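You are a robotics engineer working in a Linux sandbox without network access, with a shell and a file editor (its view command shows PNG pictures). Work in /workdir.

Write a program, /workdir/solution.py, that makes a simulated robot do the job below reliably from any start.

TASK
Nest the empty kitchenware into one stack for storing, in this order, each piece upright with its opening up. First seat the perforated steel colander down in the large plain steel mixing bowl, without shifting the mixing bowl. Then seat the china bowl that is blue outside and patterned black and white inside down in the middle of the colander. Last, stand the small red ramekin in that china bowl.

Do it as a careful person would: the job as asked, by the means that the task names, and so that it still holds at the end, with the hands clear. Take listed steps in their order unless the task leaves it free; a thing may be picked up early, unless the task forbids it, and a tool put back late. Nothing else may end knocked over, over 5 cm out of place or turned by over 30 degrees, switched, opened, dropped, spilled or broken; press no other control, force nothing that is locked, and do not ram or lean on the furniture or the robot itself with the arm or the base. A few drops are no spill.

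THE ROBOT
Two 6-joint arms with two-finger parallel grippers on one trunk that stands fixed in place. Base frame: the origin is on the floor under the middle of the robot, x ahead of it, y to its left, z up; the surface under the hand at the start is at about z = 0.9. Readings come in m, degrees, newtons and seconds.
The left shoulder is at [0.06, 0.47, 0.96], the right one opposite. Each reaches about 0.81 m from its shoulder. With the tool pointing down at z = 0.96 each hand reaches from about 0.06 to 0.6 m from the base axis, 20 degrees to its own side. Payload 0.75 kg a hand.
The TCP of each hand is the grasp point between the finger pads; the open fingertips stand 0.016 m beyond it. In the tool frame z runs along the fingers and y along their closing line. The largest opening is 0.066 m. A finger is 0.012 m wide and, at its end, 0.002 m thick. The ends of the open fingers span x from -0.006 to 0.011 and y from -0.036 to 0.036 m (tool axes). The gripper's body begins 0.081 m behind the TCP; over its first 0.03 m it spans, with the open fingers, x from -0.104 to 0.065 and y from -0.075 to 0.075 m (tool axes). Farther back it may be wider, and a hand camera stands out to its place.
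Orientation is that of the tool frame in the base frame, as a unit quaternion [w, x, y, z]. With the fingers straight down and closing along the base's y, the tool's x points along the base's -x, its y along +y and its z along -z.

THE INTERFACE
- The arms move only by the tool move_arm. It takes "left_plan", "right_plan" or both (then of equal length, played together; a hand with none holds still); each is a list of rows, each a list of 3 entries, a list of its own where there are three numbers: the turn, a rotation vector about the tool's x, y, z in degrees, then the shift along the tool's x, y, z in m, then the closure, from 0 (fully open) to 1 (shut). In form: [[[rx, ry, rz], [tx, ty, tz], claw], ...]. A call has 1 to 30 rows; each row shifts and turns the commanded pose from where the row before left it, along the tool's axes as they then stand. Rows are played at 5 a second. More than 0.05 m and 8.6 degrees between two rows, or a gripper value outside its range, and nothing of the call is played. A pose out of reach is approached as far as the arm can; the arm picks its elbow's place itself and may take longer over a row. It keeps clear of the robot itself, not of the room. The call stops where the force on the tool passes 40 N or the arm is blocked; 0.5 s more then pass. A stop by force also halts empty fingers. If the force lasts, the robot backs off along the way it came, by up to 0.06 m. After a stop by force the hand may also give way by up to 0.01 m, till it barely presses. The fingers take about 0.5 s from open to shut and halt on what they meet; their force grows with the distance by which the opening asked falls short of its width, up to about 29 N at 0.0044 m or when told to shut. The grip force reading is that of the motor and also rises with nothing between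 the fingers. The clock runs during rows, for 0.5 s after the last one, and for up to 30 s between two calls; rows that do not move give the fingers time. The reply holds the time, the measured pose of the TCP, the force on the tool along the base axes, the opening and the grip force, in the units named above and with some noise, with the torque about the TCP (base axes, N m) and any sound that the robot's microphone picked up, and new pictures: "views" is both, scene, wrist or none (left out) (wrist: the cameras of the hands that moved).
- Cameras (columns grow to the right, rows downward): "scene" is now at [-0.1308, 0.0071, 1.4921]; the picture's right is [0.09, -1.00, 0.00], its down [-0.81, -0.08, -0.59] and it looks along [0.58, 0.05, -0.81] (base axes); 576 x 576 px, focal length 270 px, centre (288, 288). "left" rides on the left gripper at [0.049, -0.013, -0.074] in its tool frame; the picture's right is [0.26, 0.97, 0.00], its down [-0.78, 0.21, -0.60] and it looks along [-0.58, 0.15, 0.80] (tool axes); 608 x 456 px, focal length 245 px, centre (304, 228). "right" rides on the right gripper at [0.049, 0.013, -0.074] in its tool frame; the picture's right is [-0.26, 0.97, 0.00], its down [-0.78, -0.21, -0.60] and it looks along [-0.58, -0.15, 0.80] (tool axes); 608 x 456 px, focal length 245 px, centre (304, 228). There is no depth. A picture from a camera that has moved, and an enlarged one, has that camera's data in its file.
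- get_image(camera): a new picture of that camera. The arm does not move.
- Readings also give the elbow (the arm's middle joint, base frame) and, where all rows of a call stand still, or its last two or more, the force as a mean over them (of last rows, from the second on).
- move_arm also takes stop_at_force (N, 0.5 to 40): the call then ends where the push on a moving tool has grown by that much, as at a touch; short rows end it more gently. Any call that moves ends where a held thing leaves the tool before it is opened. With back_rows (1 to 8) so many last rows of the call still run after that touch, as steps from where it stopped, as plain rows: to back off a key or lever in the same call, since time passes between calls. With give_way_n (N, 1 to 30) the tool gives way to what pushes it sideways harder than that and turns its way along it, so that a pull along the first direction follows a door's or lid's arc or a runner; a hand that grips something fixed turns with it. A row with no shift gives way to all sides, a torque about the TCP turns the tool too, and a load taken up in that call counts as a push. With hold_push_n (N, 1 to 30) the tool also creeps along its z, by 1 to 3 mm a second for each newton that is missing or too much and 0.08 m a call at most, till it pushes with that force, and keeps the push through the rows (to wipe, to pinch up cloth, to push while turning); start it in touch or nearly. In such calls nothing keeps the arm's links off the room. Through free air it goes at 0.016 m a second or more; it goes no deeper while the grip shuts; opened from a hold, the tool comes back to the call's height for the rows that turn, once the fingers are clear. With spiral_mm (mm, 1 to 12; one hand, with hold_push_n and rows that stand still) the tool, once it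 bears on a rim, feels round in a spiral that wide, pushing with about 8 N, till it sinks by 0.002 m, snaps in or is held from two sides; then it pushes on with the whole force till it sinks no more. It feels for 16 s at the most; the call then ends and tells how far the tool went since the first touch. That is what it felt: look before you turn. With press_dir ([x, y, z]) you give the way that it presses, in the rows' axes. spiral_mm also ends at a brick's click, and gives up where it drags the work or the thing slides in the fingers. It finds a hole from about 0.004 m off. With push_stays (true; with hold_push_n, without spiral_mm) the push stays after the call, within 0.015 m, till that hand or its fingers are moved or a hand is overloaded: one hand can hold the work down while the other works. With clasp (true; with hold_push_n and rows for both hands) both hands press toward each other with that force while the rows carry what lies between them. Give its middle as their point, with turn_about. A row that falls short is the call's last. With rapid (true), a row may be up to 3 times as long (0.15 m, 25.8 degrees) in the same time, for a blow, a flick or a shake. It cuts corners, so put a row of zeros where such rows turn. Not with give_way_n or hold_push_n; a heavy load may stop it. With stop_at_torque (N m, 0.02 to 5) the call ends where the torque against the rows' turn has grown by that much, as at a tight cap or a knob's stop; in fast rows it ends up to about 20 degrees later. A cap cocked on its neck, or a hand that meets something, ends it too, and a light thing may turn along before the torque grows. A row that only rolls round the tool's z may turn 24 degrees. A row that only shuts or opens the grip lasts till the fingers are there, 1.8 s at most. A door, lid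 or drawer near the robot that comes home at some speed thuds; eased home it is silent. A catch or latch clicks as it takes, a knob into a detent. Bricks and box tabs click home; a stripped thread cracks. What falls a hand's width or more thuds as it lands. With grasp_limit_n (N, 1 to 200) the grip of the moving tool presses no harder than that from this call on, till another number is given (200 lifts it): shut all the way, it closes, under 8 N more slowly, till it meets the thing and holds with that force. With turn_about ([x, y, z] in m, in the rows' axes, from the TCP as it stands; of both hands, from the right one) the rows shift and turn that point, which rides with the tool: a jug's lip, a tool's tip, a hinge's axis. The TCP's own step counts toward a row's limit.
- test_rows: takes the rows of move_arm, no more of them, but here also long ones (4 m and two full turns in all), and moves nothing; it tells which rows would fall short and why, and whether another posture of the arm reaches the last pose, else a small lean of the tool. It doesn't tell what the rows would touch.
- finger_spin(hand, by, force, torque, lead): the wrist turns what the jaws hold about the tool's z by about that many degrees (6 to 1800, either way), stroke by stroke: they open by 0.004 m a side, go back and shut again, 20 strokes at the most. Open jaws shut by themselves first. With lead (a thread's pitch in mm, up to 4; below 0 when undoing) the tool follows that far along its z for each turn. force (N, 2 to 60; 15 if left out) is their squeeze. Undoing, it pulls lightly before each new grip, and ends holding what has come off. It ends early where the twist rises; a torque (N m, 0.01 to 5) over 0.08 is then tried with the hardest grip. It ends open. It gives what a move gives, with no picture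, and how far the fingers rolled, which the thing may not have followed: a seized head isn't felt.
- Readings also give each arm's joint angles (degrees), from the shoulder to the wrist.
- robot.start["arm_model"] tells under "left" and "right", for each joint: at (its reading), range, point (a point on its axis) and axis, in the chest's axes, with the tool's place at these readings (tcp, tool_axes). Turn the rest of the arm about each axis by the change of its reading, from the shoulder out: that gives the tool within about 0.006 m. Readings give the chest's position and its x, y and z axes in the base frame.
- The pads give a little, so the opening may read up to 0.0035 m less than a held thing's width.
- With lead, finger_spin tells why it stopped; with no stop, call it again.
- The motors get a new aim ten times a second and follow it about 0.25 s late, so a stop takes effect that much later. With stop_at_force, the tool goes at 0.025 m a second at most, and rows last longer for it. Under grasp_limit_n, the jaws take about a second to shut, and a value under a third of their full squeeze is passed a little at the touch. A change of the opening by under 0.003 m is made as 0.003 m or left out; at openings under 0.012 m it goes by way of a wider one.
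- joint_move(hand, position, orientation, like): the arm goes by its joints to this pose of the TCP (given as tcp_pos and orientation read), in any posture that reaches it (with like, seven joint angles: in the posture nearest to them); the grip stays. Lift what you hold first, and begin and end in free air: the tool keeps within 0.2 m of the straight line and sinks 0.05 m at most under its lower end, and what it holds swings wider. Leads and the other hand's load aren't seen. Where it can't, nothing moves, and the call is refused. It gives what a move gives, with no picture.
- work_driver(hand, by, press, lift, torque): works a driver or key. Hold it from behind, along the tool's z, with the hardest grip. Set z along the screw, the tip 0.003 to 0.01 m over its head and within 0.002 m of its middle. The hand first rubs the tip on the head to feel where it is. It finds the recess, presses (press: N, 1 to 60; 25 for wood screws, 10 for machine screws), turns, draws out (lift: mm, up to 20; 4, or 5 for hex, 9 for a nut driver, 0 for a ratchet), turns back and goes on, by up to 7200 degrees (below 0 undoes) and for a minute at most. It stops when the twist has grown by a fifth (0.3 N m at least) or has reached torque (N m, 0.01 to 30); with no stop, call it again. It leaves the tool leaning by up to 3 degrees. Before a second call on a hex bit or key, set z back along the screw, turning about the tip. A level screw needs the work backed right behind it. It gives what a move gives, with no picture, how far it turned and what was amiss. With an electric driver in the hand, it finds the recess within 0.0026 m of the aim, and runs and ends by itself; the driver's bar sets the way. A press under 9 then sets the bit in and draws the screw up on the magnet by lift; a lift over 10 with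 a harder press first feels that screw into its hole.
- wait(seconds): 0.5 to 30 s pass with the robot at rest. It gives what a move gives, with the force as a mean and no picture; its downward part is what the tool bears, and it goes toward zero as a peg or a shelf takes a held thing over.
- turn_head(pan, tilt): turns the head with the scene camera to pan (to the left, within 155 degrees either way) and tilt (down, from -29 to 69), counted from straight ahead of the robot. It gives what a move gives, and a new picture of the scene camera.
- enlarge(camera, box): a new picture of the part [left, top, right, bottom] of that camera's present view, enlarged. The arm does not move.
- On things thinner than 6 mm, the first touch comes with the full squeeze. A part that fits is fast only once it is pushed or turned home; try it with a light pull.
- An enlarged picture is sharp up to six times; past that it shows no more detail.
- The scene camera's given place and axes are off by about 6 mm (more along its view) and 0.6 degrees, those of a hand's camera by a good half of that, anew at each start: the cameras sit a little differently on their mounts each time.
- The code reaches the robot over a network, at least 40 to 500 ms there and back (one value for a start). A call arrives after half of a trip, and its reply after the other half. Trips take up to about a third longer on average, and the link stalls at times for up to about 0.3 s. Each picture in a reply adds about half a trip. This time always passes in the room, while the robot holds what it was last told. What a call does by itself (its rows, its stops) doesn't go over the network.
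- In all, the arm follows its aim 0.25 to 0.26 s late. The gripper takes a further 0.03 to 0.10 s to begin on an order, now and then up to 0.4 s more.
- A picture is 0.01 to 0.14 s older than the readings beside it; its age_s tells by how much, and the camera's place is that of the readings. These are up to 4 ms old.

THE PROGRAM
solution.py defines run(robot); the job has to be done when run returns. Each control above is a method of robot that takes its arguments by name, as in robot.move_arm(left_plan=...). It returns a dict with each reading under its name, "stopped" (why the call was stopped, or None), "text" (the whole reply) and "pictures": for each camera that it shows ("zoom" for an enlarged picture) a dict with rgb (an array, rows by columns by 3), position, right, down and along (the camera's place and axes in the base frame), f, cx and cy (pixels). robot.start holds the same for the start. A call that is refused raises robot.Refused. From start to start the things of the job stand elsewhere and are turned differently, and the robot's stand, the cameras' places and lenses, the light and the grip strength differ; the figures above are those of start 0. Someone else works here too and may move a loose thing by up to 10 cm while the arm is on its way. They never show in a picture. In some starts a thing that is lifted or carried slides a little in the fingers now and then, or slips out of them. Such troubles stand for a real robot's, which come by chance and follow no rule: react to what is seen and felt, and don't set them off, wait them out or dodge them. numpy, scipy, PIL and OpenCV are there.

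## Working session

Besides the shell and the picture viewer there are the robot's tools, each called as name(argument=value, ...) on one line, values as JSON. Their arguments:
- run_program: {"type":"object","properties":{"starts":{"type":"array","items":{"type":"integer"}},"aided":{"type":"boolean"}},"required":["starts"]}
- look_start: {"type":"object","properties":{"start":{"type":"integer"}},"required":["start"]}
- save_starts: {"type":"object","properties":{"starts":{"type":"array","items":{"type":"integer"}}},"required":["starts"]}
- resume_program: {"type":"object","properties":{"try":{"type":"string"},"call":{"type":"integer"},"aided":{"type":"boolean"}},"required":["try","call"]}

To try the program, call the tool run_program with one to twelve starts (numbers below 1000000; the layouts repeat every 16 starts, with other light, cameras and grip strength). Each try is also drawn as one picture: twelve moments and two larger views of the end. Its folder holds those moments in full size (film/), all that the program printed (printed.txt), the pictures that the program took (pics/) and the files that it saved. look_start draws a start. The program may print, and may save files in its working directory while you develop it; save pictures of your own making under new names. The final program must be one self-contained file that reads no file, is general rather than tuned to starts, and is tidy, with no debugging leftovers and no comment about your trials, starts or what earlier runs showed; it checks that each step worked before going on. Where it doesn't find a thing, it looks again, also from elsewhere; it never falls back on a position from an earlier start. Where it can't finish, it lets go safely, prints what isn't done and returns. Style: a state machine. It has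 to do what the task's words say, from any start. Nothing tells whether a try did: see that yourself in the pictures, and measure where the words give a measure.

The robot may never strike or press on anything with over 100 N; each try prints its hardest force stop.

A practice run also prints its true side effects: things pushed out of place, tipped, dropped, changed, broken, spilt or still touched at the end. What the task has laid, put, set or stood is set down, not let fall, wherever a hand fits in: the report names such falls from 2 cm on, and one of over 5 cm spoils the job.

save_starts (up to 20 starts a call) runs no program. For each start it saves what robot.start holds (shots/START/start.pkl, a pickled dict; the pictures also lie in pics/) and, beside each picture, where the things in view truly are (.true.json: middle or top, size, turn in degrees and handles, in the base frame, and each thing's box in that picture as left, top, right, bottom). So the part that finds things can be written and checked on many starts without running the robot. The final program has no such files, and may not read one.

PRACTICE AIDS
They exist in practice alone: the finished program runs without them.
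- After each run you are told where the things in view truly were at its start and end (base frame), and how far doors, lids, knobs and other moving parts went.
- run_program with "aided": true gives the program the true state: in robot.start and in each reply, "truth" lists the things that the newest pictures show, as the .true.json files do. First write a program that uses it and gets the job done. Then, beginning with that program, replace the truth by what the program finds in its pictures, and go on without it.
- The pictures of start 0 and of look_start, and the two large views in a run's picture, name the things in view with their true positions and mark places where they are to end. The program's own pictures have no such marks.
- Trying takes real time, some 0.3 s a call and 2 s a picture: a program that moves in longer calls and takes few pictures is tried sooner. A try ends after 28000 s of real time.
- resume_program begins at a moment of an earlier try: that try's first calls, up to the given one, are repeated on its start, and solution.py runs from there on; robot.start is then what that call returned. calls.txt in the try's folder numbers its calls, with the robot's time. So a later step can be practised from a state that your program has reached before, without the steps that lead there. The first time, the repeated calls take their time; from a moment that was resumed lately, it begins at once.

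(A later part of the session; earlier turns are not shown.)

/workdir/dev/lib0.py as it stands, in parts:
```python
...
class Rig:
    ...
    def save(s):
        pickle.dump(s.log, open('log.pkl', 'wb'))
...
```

run_program(starts=[1048,1049,1050,1051,1052,1053,1054,1055,1056,1057,1058,1059])

```text
start 1048: the program ran to its end; ended at 404 s after 227 calls; force stops 0; side effects: none; picture: runs/049_start1048/film.png
truly, at the start (base frame, m): colander middle [0.41, 0.23, 0.962], turned -90.0 degrees; steel mixing bowl middle [0.4, -0.05, 0.962], turned -90.0 degrees; serving bowl middle [0.39, -0.369, 0.937], turned 27.0 degrees; ramekin middle [0.644, -0.27, 0.923], turned 148.0 degrees; hot plate knob middle [0.57, 0.437, 0.942], turned to -90.0 degrees (shut -90.0, open 90.0); tea towel middle [0.365, 0.761, 0.903], its own corners [[0.265, 0.634, 0.901], [0.271, 0.634, 0.903], [0.27, 0.642, 0.904], [0.267, 0.645, 0.907]], 26% lying open; left table drawer middle [0.449, 0.54, 0.765], slid to 0.0 (shut 0.0, open 0.34); blender pulse button middle [0.603, -0.08, 0.949], slid to -0.0 (shut 0.0, open 0.003); saucepan middle [0.664, 0.548, 1.032], turned 142.0 degrees; blender lid middle [0.695, -0.049, 1.248], turned 89.0 degrees; clear filler cap middle [0.695, -0.048, 1.245], turned 89.0 degrees; blender jar middle [0.695, -0.061, 1.138], turned 89.0 degrees; blender speed dial middle [0.599, -0.034, 0.948], turned to -60.0 degrees (shut -60.0, open 60.0)
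truly, at the end (base frame, m): colander middle [0.399, -0.05, 0.974], turned -84.0 degrees; steel mixing bowl middle [0.4, -0.05, 0.962], turned -89.0 degrees; serving bowl middle [0.396, -0.046, 0.971], turned -27.0 degrees; ramekin middle [0.396, -0.045, 0.962], turned 165.0 degrees; pork rind middle [0.555, -0.525, 0.946], turned -73.0 degrees; pork rind middle [0.581, -0.526, 0.957], turned -104.0 degrees; hot plate knob middle [0.57, 0.437, 0.942], turned to -90.0 degrees (shut -90.0, open 90.0); pork rind middle [0.586, -0.48, 0.934], turned -150.0 degrees; pork rind middle [0.581, -0.535, 0.939], turned -68.0 degrees; pork rind middle [0.608, -0.467, 0.948], turned -142.0 degrees; pork rind middle [0.604, -0.492, 0.945], turned -147.0 degrees; pork rind middle [0.587, -0.567, 0.931], turned -36.0 degrees; pork rind middle [0.604, -0.515, 0.933], turned -166.0 degrees; pork rind middle [0.6, -0.579, 0.95], turned -49.0 degrees; pork rind middle [0.621, -0.543, 0.958], turned 22.0 degrees; pork rind middle [0.619, -0.53, 0.941], turned 174.0 degrees
truly, parts that move: hot plate knob turns from -90 (shut) to 90 (open) degrees: -90 at the start, -90 to -90 on the way, -90 at the end; left table drawer slides from 0 (shut) to 340 (open) mm: 0 at the start, 0 to 0 on the way, 0 at the end; blender pulse button slides from 0 (shut) to 3 (open) mm: -0 at the start, -0 to -0 on the way, -0 at the end; blender speed dial turns from -60 (shut) to 60 (open) degrees: -60 at the start, -60 to -60 on the way, -60 at the end; middle table drawer slides from 0 (shut) to 340 (open) mm: 0 at the start, 0 to 0 on the way, 0 at the end; right table drawer slides from 0 (shut) to 340 (open) mm: 0 at the start, 0 to 0 on the way, 0 at the end
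colander: it has sagged in the fingers
china bowl: it is not where it was
china bowl: a move ended early: stopped in row 9 (right hand): the held thing left the tool; the commanded pose is now the measured one
ramekin: a move ended early: stopped in row 8 (right hand): the held thing left the tool; the commanded pose is now the measured one
ramekin: a move ended early: stopped in row 16 (right hand): the held thing left the tool; the commanded pose is now the measured one
All pieces are nested.

start 1049: the program ran to its end; ended at 173 s after 113 calls; force stops 0; side effects: none; picture: runs/049_start1049/film.png
truly, at the start (base frame, m): colander middle [0.41, 0.28, 0.962], turned -90.0 degrees; steel mixing bowl middle [0.4, 0.0, 0.962], turned -90.0 degrees; serving bowl middle [0.331, -0.352, 0.937], turned -52.0 degrees; ramekin middle [0.652, -0.199, 0.923], turned 77.0 degrees; pork rind middle [0.555, -0.475, 0.946], turned -72.0 degrees; pork rind middle [0.581, -0.476, 0.957], turned -104.0 degrees; hot plate knob middle [0.57, 0.487, 0.942], turned to -90.0 degrees (shut -90.0, open 90.0); pork rind middle [0.581, -0.485, 0.939], turned -68.0 degrees; pork rind middle [0.586, -0.43, 0.934], turned -150.0 degrees; pork rind middle [0.587, -0.517, 0.931], turned -36.0 degrees; pork rind middle [0.6, -0.529, 0.95], turned -49.0 degrees; pork rind middle [0.604, -0.441, 0.945], turned -147.0 degrees; pork rind middle [0.608, -0.417, 0.948], turned -142.0 degrees; pork rind middle [0.604, -0.464, 0.933], turned -166.0 degrees; pork rind middle [0.621, -0.493, 0.958], turned 22.0 degrees; pork rind middle [0.614, -0.508, 0.941], turned -25.0 degrees
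truly, at the end (base frame, m): colander middle [0.4, 0.001, 0.974], turned -80.0 degrees; steel mixing bowl middle [0.4, 0.001, 0.962], turned -90.0 degrees; serving bowl middle [0.398, -0.002, 0.971], turned -94.0 degrees; ramekin middle [0.397, -0.003, 0.963], turned 113.0 degrees; pork rind middle [0.581, -0.476, 0.957], turned -104.0 degrees; hot plate knob middle [0.57, 0.487, 0.942], turned to -90.0 degrees (shut -90.0, open 90.0); pork rind middle [0.581, -0.485, 0.939], turned -68.0 degrees; pork rind middle [0.587, -0.517, 0.931], turned -36.0 degrees; pork rind middle [0.6, -0.529, 0.95], turned -49.0 degrees; pork rind middle [0.604, -0.441, 0.945], turned -147.0 degrees; pork rind middle [0.608, -0.417, 0.948], turned -142.0 degrees; pork rind middle [0.621, -0.493, 0.958], turned 22.0 degrees; pork rind middle [0.614, -0.508, 0.941], turned -25.0 degrees; pork rind middle [0.619, -0.48, 0.941], turned 174.0 degrees; large glass bowl middle [0.615, -0.475, 0.938], turned -90.0 degrees; pork rind middle [0.634, -0.528, 0.949], turned -23.0 degrees
truly, parts that move: hot plate knob turns from -90 (shut) to 90 (open) degrees: -90 at the start, -90 to -90 on the way, -90 at the end; left table drawer slides from 0 (shut) to 340 (open) mm: 0 at the start, 0 to 0 on the way, 0 at the end; blender speed dial turns from -60 (shut) to 60 (open) degrees: -60 at the start, -60 to -60 on the way, -60 at the end; blender pulse button slides from 0 (shut) to 3 (open) mm: -0 at the start, -0 to -0 on the way, -0 at the end; middle table drawer slides from 0 (shut) to 340 (open) mm: 0 at the start, 0 to 0 on the way, 0 at the end; right table drawer slides from 0 (shut) to 340 (open) mm: 0 at the start, 0 to 0 on the way, 0 at the end
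All pieces are nested.

start 1050: the program ran to its end; ended at 162 s after 121 calls; force stops 0; side effects: none; picture: runs/049_start1050/film.png
truly, at the start (base frame, m): colander middle [0.41, 0.23, 0.962], turned -90.0 degrees; steel mixing bowl middle [0.378, -0.082, 0.962], turned 1.0 degrees; serving bowl middle [0.326, -0.382, 0.937], turned 96.0 degrees; ramekin middle [0.643, -0.227, 0.923], turned 154.0 degrees; hot plate knob middle [0.57, 0.437, 0.942], turned to -90.0 degrees (shut -90.0, open 90.0); tea towel middle [0.365, 0.761, 0.903], its own corners [[0.265, 0.634, 0.901], [0.271, 0.634, 0.903], [0.27, 0.642, 0.904], [0.267, 0.645, 0.907]], 26% lying open; left table drawer middle [0.449, 0.54, 0.765], slid to 0.0 (shut 0.0, open 0.34); blender pulse button middle [0.603, -0.08, 0.949], slid to -0.0 (shut 0.0, open 0.003); saucepan middle [0.664, 0.548, 1.032], turned 142.0 degrees; blender lid middle [0.695, -0.049, 1.248], turned 89.0 degrees; clear filler cap middle [0.695, -0.048, 1.245], turned 89.0 degrees; blender jar middle [0.695, -0.061, 1.138], turned 89.0 degrees; blender speed dial middle [0.599, -0.034, 0.948], turned to -60.0 degrees (shut -60.0, open 60.0)
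truly, at the end (base frame, m): colander middle [0.381, -0.084, 0.974], turned -93.0 degrees; steel mixing bowl middle [0.381, -0.084, 0.962], turned 0.0 degrees; serving bowl middle [0.375, -0.086, 0.971], turned 47.0 degrees; ramekin middle [0.375, -0.087, 0.962], turned 167.0 degrees; pork rind middle [0.555, -0.525, 0.946], turned -72.0 degrees; pork rind middle [0.581, -0.526, 0.957], turned -104.0 degrees; hot plate knob middle [0.57, 0.437, 0.942], turned to -90.0 degrees (shut -90.0, open 90.0); pork rind middle [0.581, -0.535, 0.939], turned -68.0 degrees; pork rind middle [0.586, -0.48, 0.934], turned -150.0 degrees; pork rind middle [0.608, -0.467, 0.948], turned -142.0 degrees; pork rind middle [0.604, -0.491, 0.945], turned -147.0 degrees; pork rind middle [0.587, -0.567, 0.931], turned -36.0 degrees; pork rind middle [0.604, -0.514, 0.933], turned -166.0 degrees; pork rind middle [0.6, -0.579, 0.95], turned -49.0 degrees; pork rind middle [0.621, -0.543, 0.958], turned 22.0 degrees; pork rind middle [0.614, -0.558, 0.941], turned -25.0 degrees
truly, parts that move: hot plate knob turns from -90 (shut) to 90 (open) degrees: -90 at the start, -90 to -90 on the way, -90 at the end; left table drawer slides from 0 (shut) to 340 (open) mm: 0 at the start, 0 to 0 on the way, 0 at the end; blender pulse button slides from 0 (shut) to 3 (open) mm: -0 at the start, -0 to -0 on the way, -0 at the end; blender speed dial turns from -60 (shut) to 60 (open) degrees: -60 at the start, -60 to -60 on the way, -60 at the end; middle table drawer slides from 0 (shut) to 340 (open) mm: 0 at the start, 0 to 0 on the way, 0 at the end; right table drawer slides from 0 (shut) to 340 (open) mm: 0 at the start, 0 to 0 on the way, 0 at the end
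All pieces are nested.

start 1051: the program ran to its end; ended at 183 s after 131 calls; force stops 0; side effects: none; picture: runs/049_start1051/film.png
truly, at the start (base frame, m): colander middle [0.41, 0.28, 0.962], turned -90.0 degrees; steel mixing bowl middle [0.4, 0.0, 0.962], turned -90.0 degrees; serving bowl middle [0.362, -0.327, 0.937], turned 75.0 degrees; ramekin middle [0.614, -0.273, 0.923], turned -94.0 degrees; pork rind middle [0.555, -0.475, 0.946], turned -72.0 degrees; pork rind middle [0.581, -0.476, 0.957], turned -104.0 degrees; hot plate knob middle [0.57, 0.487, 0.942], turned to -90.0 degrees (shut -90.0, open 90.0); pork rind middle [0.567, -0.46, 0.932], turned -95.0 degrees; pork rind middle [0.581, -0.485, 0.939], turned -68.0 degrees; pork rind middle [0.586, -0.43, 0.934], turned -150.0 degrees; pork rind middle [0.587, -0.517, 0.931], turned -36.0 degrees; pork rind middle [0.6, -0.529, 0.95], turned -49.0 degrees; pork rind middle [0.604, -0.441, 0.945], turned -147.0 degrees; pork rind middle [0.608, -0.417, 0.948], turned -142.0 degrees; pork rind middle [0.604, -0.464, 0.933], turned -166.0 degrees; pork rind middle [0.621, -0.493, 0.958], turned 22.0 degrees
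truly, at the end (base frame, m): colander middle [0.401, 0.0, 0.974], turned -80.0 degrees; steel mixing bowl middle [0.4, 0.0, 0.962], turned -89.0 degrees; serving bowl middle [0.401, 0.002, 0.971], turned 44.0 degrees; ramekin middle [0.402, 0.001, 0.963], turned -59.0 degrees; pork rind middle [0.555, -0.475, 0.946], turned -72.0 degrees; pork rind middle [0.581, -0.476, 0.957], turned -104.0 degrees; hot plate knob middle [0.57, 0.487, 0.942], turned to -90.0 degrees (shut -90.0, open 90.0); pork rind middle [0.581, -0.485, 0.939], turned -68.0 degrees; pork rind middle [0.587, -0.517, 0.931], turned -36.0 degrees; pork rind middle [0.6, -0.529, 0.95], turned -49.0 degrees; pork rind middle [0.604, -0.441, 0.945], turned -147.0 degrees; pork rind middle [0.621, -0.493, 0.958], turned 22.0 degrees; pork rind middle [0.614, -0.508, 0.941], turned -25.0 degrees; pork rind middle [0.619, -0.48, 0.941], turned 174.0 degrees; large glass bowl middle [0.615, -0.475, 0.938], turned -90.0 degrees; pork rind middle [0.638, -0.454, 0.944], turned 141.0 degrees
truly, parts that move: hot plate knob turns from -90 (shut) to 90 (open) degrees: -90 at the start, -90 to -90 on the way, -90 at the end; left table drawer slides from 0 (shut) to 340 (open) mm: 0 at the start, 0 to 0 on the way, 0 at the end; blender speed dial turns from -60 (shut) to 60 (open) degrees: -60 at the start, -60 to -60 on the way, -60 at the end; blender pulse button slides from 0 (shut) to 3 (open) mm: -0 at the start, -0 to -0 on the way, -0 at the end; middle table drawer slides from 0 (shut) to 340 (open) mm: 0 at the start, 0 to 0 on the way, 0 at the end; right table drawer slides from 0 (shut) to 340 (open) mm: 0 at the start, 0 to 0 on the way, 0 at the end
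china bowl: it is not where it was
All pieces are nested.

start 1052: the program ran to its end; ended at 196 s after 119 calls; force stops 0; side effects: none; picture: runs/049_start1052/film.png
truly, at the start (base frame, m): colander middle [0.46, 0.28, 0.962], turned -90.0 degrees; steel mixing bowl middle [0.45, 0.0, 0.962], turned -90.0 degrees; serving bowl middle [0.448, -0.295, 0.937], turned -179.0 degrees; ramekin middle [0.696, -0.283, 0.923], turned 78.0 degrees; pork rind middle [0.605, -0.475, 0.946], turned -72.0 degrees; hot plate knob middle [0.62, 0.487, 0.942], turned to -90.0 degrees (shut -90.0, open 90.0); pork rind middle [0.631, -0.476, 0.957], turned -104.0 degrees; pork rind middle [0.631, -0.485, 0.939], turned -68.0 degrees; pork rind middle [0.636, -0.43, 0.934], turned -150.0 degrees; pork rind middle [0.637, -0.517, 0.931], turned -36.0 degrees; pork rind middle [0.65, -0.529, 0.95], turned -49.0 degrees; pork rind middle [0.654, -0.441, 0.945], turned -147.0 degrees; pork rind middle [0.658, -0.417, 0.948], turned -142.0 degrees; pork rind middle [0.654, -0.464, 0.933], turned -166.0 degrees; pork rind middle [0.671, -0.493, 0.958], turned 22.0 degrees; pork rind middle [0.664, -0.508, 0.941], turned -25.0 degrees
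truly, at the end (base frame, m): colander middle [0.45, 0.0, 0.974], turned -89.0 degrees; steel mixing bowl middle [0.45, 0.0, 0.962], turned -90.0 degrees; serving bowl middle [0.451, 0.003, 0.971], turned 170.0 degrees; ramekin middle [0.452, 0.003, 0.963], turned 109.0 degrees; pork rind middle [0.631, -0.476, 0.957], turned -104.0 degrees; hot plate knob middle [0.62, 0.487, 0.942], turned to -90.0 degrees (shut -90.0, open 90.0); pork rind middle [0.631, -0.485, 0.939], turned -68.0 degrees; pork rind middle [0.637, -0.517, 0.931], turned -36.0 degrees; pork rind middle [0.65, -0.529, 0.95], turned -49.0 degrees; pork rind middle [0.654, -0.441, 0.945], turned -147.0 degrees; pork rind middle [0.671, -0.493, 0.958], turned 22.0 degrees; pork rind middle [0.664, -0.508, 0.941], turned -25.0 degrees; pork rind middle [0.669, -0.48, 0.941], turned 174.0 degrees; large glass bowl middle [0.665, -0.475, 0.938], turned -90.0 degrees; tea towel middle [0.415, 0.811, 0.903], its own corners [[0.315, 0.684, 0.901], [0.321, 0.684, 0.903], [0.32, 0.692, 0.904], [0.317, 0.695, 0.907]], 26% lying open; pork rind middle [0.684, -0.528, 0.949], turned -23.0 degrees
truly, parts that move: hot plate knob turns from -90 (shut) to 90 (open) degrees: -90 at the start, -90 to -90 on the way, -90 at the end; left table drawer slides from 0 (shut) to 340 (open) mm: 0 at the start, 0 to 0 on the way, 0 at the end; blender speed dial turns from -60 (shut) to 60 (open) degrees: -60 at the start, -60 to -60 on the way, -60 at the end; blender pulse button slides from 0 (shut) to 3 (open) mm: -0 at the start, -0 to -0 on the way, -0 at the end; middle table drawer slides from 0 (shut) to 340 (open) mm: 0 at the start, 0 to 0 on the way, 0 at the end; right table drawer slides from 0 (shut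) to 340 (open) mm: 0 at the start, 0 to 0 on the way, 0 at the end
All pieces are nested.

start 1053: the program ran to its end; ended at 293 s after 165 calls; force stops 0; side effects: none; picture: runs/049_start1053/film.png
truly, at the start (base frame, m): colander middle [0.41, 0.28, 0.962], turned -90.0 degrees; steel mixing bowl middle [0.4, 0.0, 0.962], turned -90.0 degrees; serving bowl middle [0.379, -0.328, 0.937], turned 103.0 degrees; ramekin middle [0.568, -0.256, 0.923], turned -26.0 degrees; pork rind middle [0.555, -0.475, 0.946], turned -72.0 degrees; pork rind middle [0.581, -0.476, 0.957], turned -104.0 degrees; hot plate knob middle [0.57, 0.487, 0.942], turned to -90.0 degrees (shut -90.0, open 90.0); pork rind middle [0.567, -0.46, 0.932], turned -95.0 degrees; pork rind middle [0.581, -0.485, 0.939], turned -68.0 degrees; pork rind middle [0.586, -0.43, 0.934], turned -150.0 degrees; pork rind middle [0.587, -0.517, 0.931], turned -36.0 degrees; pork rind middle [0.6, -0.529, 0.95], turned -49.0 degrees; pork rind middle [0.604, -0.441, 0.945], turned -147.0 degrees; pork rind middle [0.608, -0.417, 0.948], turned -142.0 degrees; pork rind middle [0.604, -0.464, 0.933], turned -166.0 degrees; pork rind middle [0.621, -0.493, 0.958], turned 22.0 degrees
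truly, at the end (base frame, m): colander middle [0.401, 0.001, 0.974], turned -81.0 degrees; steel mixing bowl middle [0.401, 0.001, 0.962], turned -89.0 degrees; serving bowl middle [0.398, -0.004, 0.971], turned 63.0 degrees; ramekin middle [0.397, -0.003, 0.963], turned -9.0 degrees; pork rind middle [0.555, -0.475, 0.946], turned -72.0 degrees; pork rind middle [0.581, -0.476, 0.957], turned -104.0 degrees; pork rind middle [0.581, -0.485, 0.939], turned -68.0 degrees; hot plate knob middle [0.57, 0.487, 0.942], turned to -90.0 degrees (shut -90.0, open 90.0); pork rind middle [0.586, -0.43, 0.934], turned -150.0 degrees; pork rind middle [0.587, -0.517, 0.931], turned -36.0 degrees; pork rind middle [0.6, -0.529, 0.95], turned -49.0 degrees; pork rind middle [0.604, -0.441, 0.945], turned -147.0 degrees; pork rind middle [0.608, -0.417, 0.948], turned -142.0 degrees; pork rind middle [0.604, -0.464, 0.933], turned -166.0 degrees; pork rind middle [0.621, -0.493, 0.958], turned 22.0 degrees; pork rind middle [0.614, -0.508, 0.941], turned -25.0 degrees
truly, parts that move: hot plate knob turns from -90 (shut) to 90 (open) degrees: -90 at the start, -90 to -90 on the way, -90 at the end; left table drawer slides from 0 (shut) to 340 (open) mm: 0 at the start, 0 to 0 on the way, 0 at the end; blender speed dial turns from -60 (shut) to 60 (open) degrees: -60 at the start, -60 to -60 on the way, -60 at the end; blender pulse button slides from 0 (shut) to 3 (open) mm: -0 at the start, -0 to -0 on the way, -0 at the end; middle table drawer slides from 0 (shut) to 340 (open) mm: 0 at the start, 0 to 0 on the way, 0 at the end
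ramekin: it is not where it was
ramekin: a move ended early: stopped in row 6 (right hand): the held thing left the tool; the commanded pose is now the measured one
ramekin: a move ended early: stopped in row 9 (right hand): the held thing left the tool; the commanded pose is now the measured one
All pieces are nested.

start 1054: the program ran to its end; ended at 197 s after 137 calls; force stops 0; side effects: none; picture: runs/049_start1054/film.png
truly, at the start (base frame, m): colander middle [0.51, 0.28, 0.962], turned -90.0 degrees; steel mixing bowl middle [0.5, 0.0, 0.962], turned -90.0 degrees; serving bowl middle [0.444, -0.284, 0.937], turned 2.0 degrees; ramekin middle [0.647, -0.232, 0.923], turned -31.0 degrees; hot plate knob middle [0.67, 0.487, 0.942], turned to -90.0 degrees (shut -90.0, open 90.0); pork rind middle [0.681, -0.476, 0.957], turned -104.0 degrees; pork rind middle [0.681, -0.485, 0.939], turned -68.0 degrees
truly, at the end (base frame, m): colander middle [0.503, 0.0, 0.974], turned -76.0 degrees; steel mixing bowl middle [0.503, 0.001, 0.962], turned -90.0 degrees; serving bowl middle [0.502, -0.005, 0.971], turned -72.0 degrees; ramekin middle [0.502, -0.004, 0.963], turned 28.0 degrees; hot plate knob middle [0.67, 0.487, 0.942], turned to -90.0 degrees (shut -90.0, open 90.0); pork rind middle [0.681, -0.476, 0.957], turned -104.0 degrees; pork rind middle [0.681, -0.485, 0.939], turned -68.0 degrees
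truly, parts that move: hot plate knob turns from -90 (shut) to 90 (open) degrees: -90 at the start, -90 to -90 on the way, -90 at the end; left table drawer slides from 0 (shut) to 340 (open) mm: 0 at the start, 0 to 0 on the way, 0 at the end; blender speed dial turns from -60 (shut) to 60 (open) degrees: -60 at the start, -60 to -60 on the way, -60 at the end; blender pulse button slides from 0 (shut) to 3 (open) mm: -0 at the start, -0 to -0 on the way, -0 at the end; middle table drawer slides from 0 (shut) to 340 (open) mm: 0 at the start, 0 to 0 on the way, 0 at the end; right table drawer slides from 0 (shut) to 340 (open) mm: 0 at the start, 0 to 0 on the way, 0 at the end
china bowl: it is not in the fingers
All pieces are nested.

start 1055: the program ran to its end; ended at 224 s after 129 calls; force stops 0; side effects: none; picture: runs/049_start1055/film.png
truly, at the start (base frame, m): colander middle [0.41, 0.23, 0.962], turned -90.0 degrees; steel mixing bowl middle [0.4, -0.05, 0.962], turned -90.0 degrees; serving bowl middle [0.298, -0.351, 0.937], turned -89.0 degrees; ramekin middle [0.528, -0.313, 0.923], turned 131.0 degrees; hot plate knob middle [0.57, 0.437, 0.942], turned to -90.0 degrees (shut -90.0, open 90.0); tea towel middle [0.365, 0.761, 0.903], its own corners [[0.265, 0.634, 0.901], [0.271, 0.634, 0.903], [0.27, 0.642, 0.904], [0.267, 0.645, 0.907]], 26% lying open; left table drawer middle [0.449, 0.54, 0.765], slid to 0.0 (shut 0.0, open 0.34); saucepan middle [0.664, 0.548, 1.032], turned 142.0 degrees; pork rind middle [0.555, -0.525, 0.946], turned -73.0 degrees; pork rind middle [0.608, -0.467, 0.948], turned -142.0 degrees; pork rind middle [0.581, -0.526, 0.957], turned -104.0 degrees
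truly, at the end (base frame, m): colander middle [0.4, -0.051, 0.974], turned -84.0 degrees; steel mixing bowl middle [0.4, -0.051, 0.962], turned -90.0 degrees; serving bowl middle [0.4, -0.05, 0.971], turned -128.0 degrees; ramekin middle [0.4, -0.051, 0.963], turned 171.0 degrees; pork rind middle [0.555, -0.525, 0.946], turned -73.0 degrees; pork rind middle [0.581, -0.526, 0.957], turned -104.0 degrees; hot plate knob middle [0.57, 0.437, 0.942], turned to -90.0 degrees (shut -90.0, open 90.0); pork rind middle [0.581, -0.535, 0.939], turned -68.0 degrees; pork rind middle [0.604, -0.492, 0.945], turned -147.0 degrees; pork rind middle [0.608, -0.467, 0.948], turned -142.0 degrees; pork rind middle [0.587, -0.567, 0.931], turned -36.0 degrees; pork rind middle [0.6, -0.579, 0.95], turned -49.0 degrees; pork rind middle [0.604, -0.515, 0.933], turned -166.0 degrees; pork rind middle [0.621, -0.543, 0.958], turned 22.0 degrees; pork rind middle [0.613, -0.558, 0.941], turned -25.0 degrees; pork rind middle [0.619, -0.53, 0.941], turned 174.0 degrees
truly, parts that move: hot plate knob turns from -90 (shut) to 90 (open) degrees: -90 at the start, -90 to -90 on the way, -90 at the end; left table drawer slides from 0 (shut) to 340 (open) mm: 0 at the start, 0 to 0 on the way, 0 at the end; blender speed dial turns from -60 (shut) to 60 (open) degrees: -60 at the start, -60 to -60 on the way, -60 at the end; blender pulse button slides from 0 (shut) to 3 (open) mm: -0 at the start, -0 to -0 on the way, -0 at the end; middle table drawer slides from 0 (shut) to 340 (open) mm: 0 at the start, 0 to 0 on the way, 0 at the end; right table drawer slides from 0 (shut) to 340 (open) mm: 0 at the start, 0 to 0 on the way, 0 at the end
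ramekin: it is not where it was
All pieces are nested.

start 1056: the program ran to its end; ended at 337 s after 195 calls; force stops 0; side effects: none; picture: runs/049_start1056/film.png
truly, at the start (base frame, m): colander middle [0.41, 0.33, 0.962], turned -90.0 degrees; steel mixing bowl middle [0.4, 0.05, 0.962], turned -90.0 degrees; serving bowl middle [0.4, -0.253, 0.937], turned 10.0 degrees; ramekin middle [0.607, -0.244, 0.923], turned -14.0 degrees; pork rind middle [0.555, -0.425, 0.946], turned -72.0 degrees; pork rind middle [0.581, -0.426, 0.957], turned -104.0 degrees; hot plate knob middle [0.57, 0.537, 0.942], turned to -90.0 degrees (shut -90.0, open 90.0); pork rind middle [0.567, -0.41, 0.932], turned -95.0 degrees; pork rind middle [0.581, -0.435, 0.939], turned -68.0 degrees; pork rind middle [0.6, -0.479, 0.95], turned -49.0 degrees; pork rind middle [0.587, -0.467, 0.931], turned -36.0 degrees; pork rind middle [0.586, -0.38, 0.934], turned -150.0 degrees; pork rind middle [0.621, -0.443, 0.958], turned 22.0 degrees; pork rind middle [0.604, -0.391, 0.945], turned -147.0 degrees; pork rind middle [0.614, -0.458, 0.941], turned -25.0 degrees; pork rind middle [0.604, -0.414, 0.933], turned -166.0 degrees
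truly, at the end (base frame, m): colander middle [0.401, 0.049, 0.974], turned -78.0 degrees; steel mixing bowl middle [0.402, 0.05, 0.962], turned -91.0 degrees; serving bowl middle [0.398, 0.046, 0.971], turned 50.0 degrees; ramekin middle [0.399, 0.046, 0.962], turned 58.0 degrees; pork rind middle [0.581, -0.426, 0.957], turned -104.0 degrees; pork rind middle [0.581, -0.435, 0.939], turned -68.0 degrees; pork rind middle [0.6, -0.479, 0.95], turned -49.0 degrees; hot plate knob middle [0.57, 0.537, 0.942], turned to -90.0 degrees (shut -90.0, open 90.0); pork rind middle [0.587, -0.467, 0.931], turned -36.0 degrees; pork rind middle [0.621, -0.443, 0.958], turned 22.0 degrees; pork rind middle [0.604, -0.391, 0.945], turned -147.0 degrees; pork rind middle [0.614, -0.458, 0.941], turned -25.0 degrees; pork rind middle [0.608, -0.367, 0.948], turned -142.0 degrees; pork rind middle [0.619, -0.43, 0.941], turned 174.0 degrees; large glass bowl middle [0.615, -0.425, 0.938], turned -90.0 degrees; pork rind middle [0.634, -0.478, 0.949], turned -23.0 degrees
truly, parts that move: hot plate knob turns from -90 (shut) to 90 (open) degrees: -90 at the start, -90 to -90 on the way, -90 at the end; left table drawer slides from 0 (shut) to 340 (open) mm: 0 at the start, 0 to 0 on the way, 0 at the end; right table drawer slides from 0 (shut) to 340 (open) mm: 0 at the start, 0 to 0 on the way, 0 at the end; blender speed dial turns from -60 (shut) to 60 (open) degrees: -60 at the start, -60 to -60 on the way, -60 at the end; middle table drawer slides from 0 (shut) to 340 (open) mm: 0 at the start, 0 to 0 on the way, 0 at the end; blender pulse button slides from 0 (shut) to 3 (open) mm: -0 at the start, -0 to -0 on the way, -0 at the end
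colander: it is not where it was
china bowl: it is not in the fingers
china bowl: a move ended early: stopped in row 9 (right hand): the held thing left the tool; the commanded pose is now the measured one
china bowl: a move ended early: stopped in row 5 (right hand): the held thing left the tool; the commanded pose is now the measured one
ramekin: a move ended early: stopped in row 9 (right hand): the held thing left the tool; the commanded pose is now the measured one
All pieces are nested.

start 1057: the program ran to its end; ended at 324 s after 168 calls; force stops 0; side effects: none; picture: runs/049_start1057/film.png
truly, at the start (base frame, m): colander middle [0.41, 0.23, 0.962], turned -90.0 degrees; steel mixing bowl middle [0.33, -0.093, 0.962], turned -89.0 degrees; serving bowl middle [0.335, -0.44, 0.937], turned 129.0 degrees; ramekin middle [0.558, -0.306, 0.923], turned -91.0 degrees; hot plate knob middle [0.57, 0.437, 0.942], turned to -90.0 degrees (shut -90.0, open 90.0); tea towel middle [0.365, 0.761, 0.903], its own corners [[0.265, 0.634, 0.901], [0.271, 0.634, 0.903], [0.27, 0.642, 0.904], [0.267, 0.645, 0.907]], 26% lying open; left table drawer middle [0.449, 0.54, 0.765], slid to 0.0 (shut 0.0, open 0.34); pork rind middle [0.555, -0.525, 0.946], turned -73.0 degrees; saucepan middle [0.664, 0.548, 1.032], turned 142.0 degrees; pork rind middle [0.608, -0.467, 0.948], turned -142.0 degrees; pork rind middle [0.581, -0.526, 0.957], turned -104.0 degrees; pork rind middle [0.604, -0.492, 0.945], turned -147.0 degrees
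truly, at the end (base frame, m): colander middle [0.326, -0.088, 0.974], turned -93.0 degrees; steel mixing bowl middle [0.326, -0.088, 0.962], turned -91.0 degrees; serving bowl middle [0.327, -0.091, 0.971], turned 117.0 degrees; ramekin middle [0.326, -0.091, 0.963], turned -39.0 degrees; pork rind middle [0.555, -0.525, 0.946], turned -73.0 degrees; pork rind middle [0.581, -0.526, 0.957], turned -104.0 degrees; hot plate knob middle [0.57, 0.437, 0.942], turned to -90.0 degrees (shut -90.0, open 90.0); pork rind middle [0.581, -0.535, 0.939], turned -68.0 degrees; pork rind middle [0.586, -0.48, 0.934], turned -150.0 degrees; pork rind middle [0.608, -0.467, 0.948], turned -142.0 degrees; pork rind middle [0.604, -0.492, 0.945], turned -147.0 degrees; pork rind middle [0.587, -0.567, 0.931], turned -36.0 degrees; pork rind middle [0.604, -0.515, 0.933], turned -166.0 degrees; pork rind middle [0.6, -0.579, 0.95], turned -49.0 degrees; pork rind middle [0.621, -0.543, 0.958], turned 22.0 degrees; pork rind middle [0.613, -0.558, 0.941], turned -25.0 degrees
truly, parts that move: hot plate knob turns from -90 (shut) to 90 (open) degrees: -90 at the start, -90 to -90 on the way, -90 at the end; left table drawer slides from 0 (shut) to 340 (open) mm: 0 at the start, 0 to 0 on the way, 0 at the end; blender speed dial turns from -60 (shut) to 60 (open) degrees: -60 at the start, -60 to -60 on the way, -60 at the end; blender pulse button slides from 0 (shut) to 3 (open) mm: -0 at the start, -0 to -0 on the way, -0 at the end; middle table drawer slides from 0 (shut) to 340 (open) mm: 0 at the start, 0 to 0 on the way, 0 at the end; right table drawer slides from 0 (shut) to 340 (open) mm: 0 at the start, 0 to 0 on the way, 0 at the end
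colander: it has sagged in the fingers
china bowl: a move ended early: stopped in row 11 (right hand): the held thing left the tool; the commanded pose is now the measured one
All pieces are nested.

start 1058: the program ran to its end; ended at 188 s after 133 calls; force stops 0; side effects: ramekin was let fall 4 cm into its place; picture: runs/049_start1058/film.png
truly, at the start (base frame, m): colander middle [0.46, 0.33, 0.962], turned -90.0 degrees; steel mixing bowl middle [0.45, 0.05, 0.962], turned -90.0 degrees; serving bowl middle [0.371, -0.272, 0.937], turned -124.0 degrees; ramekin middle [0.709, -0.175, 0.923], turned -62.0 degrees; pork rind middle [0.605, -0.425, 0.946], turned -72.0 degrees; pork rind middle [0.631, -0.426, 0.957], turned -104.0 degrees; hot plate knob middle [0.62, 0.537, 0.942], turned to -90.0 degrees (shut -90.0, open 90.0); pork rind middle [0.631, -0.435, 0.939], turned -68.0 degrees; pork rind middle [0.65, -0.479, 0.95], turned -49.0 degrees; pork rind middle [0.636, -0.38, 0.934], turned -150.0 degrees; pork rind middle [0.654, -0.391, 0.945], turned -147.0 degrees; pork rind middle [0.671, -0.443, 0.958], turned 22.0 degrees; pork rind middle [0.664, -0.458, 0.941], turned -25.0 degrees; pork rind middle [0.654, -0.414, 0.933], turned -166.0 degrees; pork rind middle [0.658, -0.367, 0.948], turned -142.0 degrees; pork rind middle [0.669, -0.43, 0.941], turned 174.0 degrees
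truly, at the end (base frame, m): colander middle [0.45, 0.049, 0.974], turned -70.0 degrees; steel mixing bowl middle [0.45, 0.049, 0.962], turned -89.0 degrees; serving bowl middle [0.453, 0.049, 0.971], turned 158.0 degrees; ramekin middle [0.453, 0.049, 0.962], turned -21.0 degrees; pork rind middle [0.631, -0.426, 0.957], turned -104.0 degrees; pork rind middle [0.631, -0.435, 0.939], turned -68.0 degrees; hot plate knob middle [0.62, 0.537, 0.942], turned to -90.0 degrees (shut -90.0, open 90.0); pork rind middle [0.65, -0.479, 0.95], turned -49.0 degrees; pork rind middle [0.654, -0.391, 0.945], turned -147.0 degrees; pork rind middle [0.671, -0.443, 0.958], turned 22.0 degrees; pork rind middle [0.664, -0.458, 0.941], turned -25.0 degrees; pork rind middle [0.669, -0.43, 0.941], turned 174.0 degrees; large glass bowl middle [0.665, -0.425, 0.938], turned -90.0 degrees; pork rind middle [0.684, -0.478, 0.949], turned -23.0 degrees; pork rind middle [0.688, -0.404, 0.944], turned 141.0 degrees; right table drawer middle [0.499, -0.54, 0.765], slid to 0.0 (shut 0.0, open 0.34)
truly, parts that move: hot plate knob turns from -90 (shut) to 90 (open) degrees: -90 at the start, -90 to -90 on the way, -90 at the end; left table drawer slides from 0 (shut) to 340 (open) mm: 0 at the start, 0 to 0 on the way, 0 at the end; blender speed dial turns from -60 (shut) to 60 (open) degrees: -60 at the start, -60 to -60 on the way, -60 at the end; blender pulse button slides from 0 (shut) to 3 (open) mm: -0 at the start, -0 to -0 on the way, -0 at the end; middle table drawer slides from 0 (shut) to 340 (open) mm: 0 at the start, 0 to 0 on the way, 0 at the end; right table drawer slides from 0 (shut) to 340 (open) mm: 0 at the start, 0 to 0 on the way, 0 at the end
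ramekin: a move ended early: stopped in row 12 (right hand): the held thing left the tool; the commanded pose is now the measured one
All pieces are nested.

start 1059: the program ran to its end; ended at 171 s after 120 calls; force stops 0; side effects: none; picture: runs/049_start1059/film.png
truly, at the start (base frame, m): colander middle [0.41, 0.23, 0.962], turned -90.0 degrees; steel mixing bowl middle [0.39, -0.089, 0.962], turned -88.0 degrees; serving bowl middle [0.337, -0.354, 0.937], turned 8.0 degrees; ramekin middle [0.607, -0.339, 0.923], turned -39.0 degrees; hot plate knob middle [0.57, 0.437, 0.942], turned to -90.0 degrees (shut -90.0, open 90.0); tea towel middle [0.365, 0.761, 0.903], its own corners [[0.265, 0.634, 0.901], [0.271, 0.634, 0.903], [0.27, 0.642, 0.904], [0.267, 0.645, 0.907]], 26% lying open; left table drawer middle [0.449, 0.54, 0.765], slid to 0.0 (shut 0.0, open 0.34); saucepan middle [0.664, 0.548, 1.032], turned 142.0 degrees; pork rind middle [0.608, -0.467, 0.948], turned -142.0 degrees; pork rind middle [0.581, -0.526, 0.957], turned -104.0 degrees
truly, at the end (base frame, m): colander middle [0.39, -0.09, 0.974], turned -87.0 degrees; steel mixing bowl middle [0.39, -0.09, 0.962], turned -87.0 degrees; serving bowl middle [0.39, -0.092, 0.971], turned -31.0 degrees; ramekin middle [0.39, -0.092, 0.963], turned -14.0 degrees; pork rind middle [0.555, -0.525, 0.946], turned -73.0 degrees; pork rind middle [0.581, -0.526, 0.957], turned -104.0 degrees; hot plate knob middle [0.57, 0.437, 0.942], turned to -90.0 degrees (shut -90.0, open 90.0); pork rind middle [0.581, -0.535, 0.939], turned -68.0 degrees; pork rind middle [0.586, -0.48, 0.934], turned -150.0 degrees; pork rind middle [0.604, -0.492, 0.945], turned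 -147.0 degrees; pork rind middle [0.608, -0.467, 0.948], turned -142.0 degrees; pork rind middle [0.587, -0.567, 0.931], turned -36.0 degrees; pork rind middle [0.6, -0.579, 0.95], turned -49.0 degrees; pork rind middle [0.604, -0.515, 0.933], turned -166.0 degrees; pork rind middle [0.621, -0.543, 0.958], turned 22.0 degrees; pork rind middle [0.613, -0.558, 0.941], turned -25.0 degrees
truly, parts that move: hot plate knob turns from -90 (shut) to 90 (open) degrees: -90 at the start, -90 to -90 on the way, -90 at the end; left table drawer slides from 0 (shut) to 340 (open) mm: 0 at the start, 0 to 0 on the way, 0 at the end; blender speed dial turns from -60 (shut) to 60 (open) degrees: -60 at the start, -60 to -60 on the way, -60 at the end; blender pulse button slides from 0 (shut) to 3 (open) mm: -0 at the start, -0 to -0 on the way, -0 at the end; middle table drawer slides from 0 (shut) to 340 (open) mm: 0 at the start, 0 to 0 on the way, 0 at the end; right table drawer slides from 0 (shut) to 340 (open) mm: 0 at the start, 0 to 0 on the way, 0 at the end
All pieces are nested.
```

```bash
cd /workdir && python3 dev/ends.py 49 2>&1 | tail -3; cat dev/ends.py; cat dev/slips.py | head -40; cat runs/049_start1058/calls.txt | tail -30 | cut -c1-200
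```

```text
import sys,glob
from PIL import Image, ImageDraw
ds=sorted(glob.glob(f'/workdir/runs/{int(sys.argv[1]):03d}_start*'))
W=Image.new('RGB',(4*380,((len(ds)+3)//4)*300))
for i,d in enumerate(ds):
    f=sorted(glob.glob(d+'/pics/*_zoom.png'))
    import json
    f=[x for x in f if abs(json.load(open(x[:-4]+'.json'))['position'][2]-1.49)<.06][-1]
    im=Image.open(f).convert('RGB').resize((300,300)); 
    e=Image.open(sorted(glob.glob(d+'/film/*.png'))[-1]).convert('RGB').resize((150,150))
    W.paste(im,((i%4)*380,(i//4)*300)); W.paste(e,((i%4)*380+228,(i//4)*300+150))
    ImageDraw.Draw(W).text(((i%4)*380+3,(i//4)*300+3),d.split('start')[1],fill=(255,255,0))
W.save('/tmp/ends.png')
import sys,glob,re
for a in sys.argv[1:]:
  for d in sorted(glob.glob(f'/workdir/runs/{int(a):03d}_start*'),key=lambda s:int(s.split('start')[1])):
    T=open(d+'/dev.txt').read().split('\n')
    for i,l in enumerate(T):
        if l[:1] not in ' =' and ('left the tool' in l or 'not in the fingers' in l):
            b=[x for x in T[:i] if ' fit ' in x and x.split()[2]==l[:3]][-1]; p=[x for x in T[:i] if 'plan_pinch '+('left' if l[:3]=='col' else 'right') in x][-1]
            mv=[x for x in T[:i] if re.match(r'   #\d+ [lr] t=',x)]; st=[x for x in T[:i] if x.startswith('==')][-1]
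            n=[x for x in T[i:] if ' fit ' in x and x.split()[2]==l[:3]]
            print(d.split('/')[-1],st[3:],'|',b.split('true=')[1],'->',n[0].split('true=')[1] if n else '','| pinch',p.split()[2],'|',re.search(r'p=\[.*?\]',mv[-1]).group(0), re.search(r'row \d+',l).group(0) if 'row' in l else '')
104 150.0 s move_arm
105 150.0 s get_image
106 152.1 s move_arm
107 153.5 s move_arm
108 155.2 s move_arm
109 159.4 s move_arm
110 159.5 s get_image
111 163.6 s move_arm
112 163.7 s get_image
113 164.3 s enlarge
114 164.4 s enlarge
115 167.0 s move_arm
116 167.1 s enlarge
117 167.1 s enlarge
118 169.6 s move_arm
119 169.6 s enlarge
120 169.7 s enlarge
121 171.9 s move_arm
122 172.0 s enlarge
123 172.1 s enlarge
124 174.1 s move_arm
125 174.2 s enlarge
126 174.2 s enlarge
127 177.2 s move_arm
128 179.3 s move_arm
129 181.1 s move_arm
130 184.4 s move_arm
131 184.5 s enlarge
132 184.6 s enlarge
133 187.9 s move_arm
```

View /workdir/runs/049_start1058/film.png

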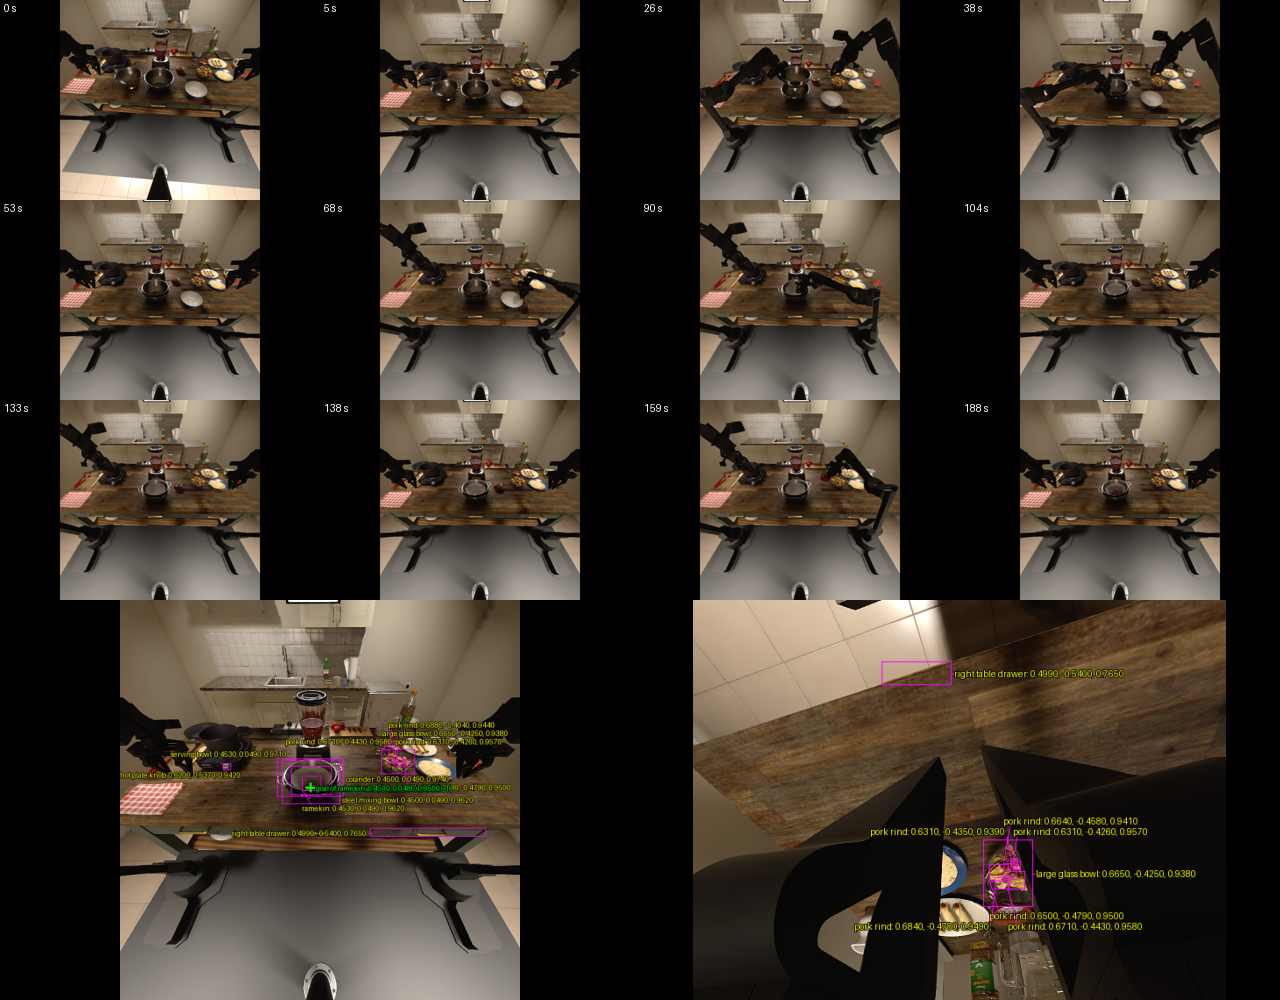

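```bash
cd /workdir/runs/049_start1058 && ls pics | grep png | tail -24; cat printed.txt; python3 - <<'EOF'
from PIL import Image, ImageDraw
import glob
fs=sorted(glob.glob('pics/*.png'))[-16:]
W=Image.new('RGB',(4*400,4*340))
for i,f in enumerate(fs):
    im=Image.open(f).convert('RGB'); im.thumbnail((400,340))
    im=im.point(lambda v:int(255*(v/255)**0.7))
    W.paste(im,((i%4)*400,(i//4)*340)); ImageDraw.Draw(W).text(((i%4)*400+3,(i//4)*340+3),f,fill=(255,255,0))
W.save('/tmp/m.png')
EOF
```

```text
099_right.png
111_scene.png
112_zoom.png
113_scene.png
114_zoom.png
115_scene.png
116_zoom.png
118_left.png
119_zoom.png
122_right.png
128_right.png
130_right.png
131_zoom.png
132_zoom.png
134_zoom.png
135_zoom.png
138_zoom.png
139_zoom.png
141_zoom.png
142_zoom.png
144_zoom.png
145_zoom.png
151_zoom.png
152_zoom.png
ramekin: a move ended early: stopped in row 12 (right hand): the held thing left the tool; the commanded pose is now the measured one
All pieces are nested.
```

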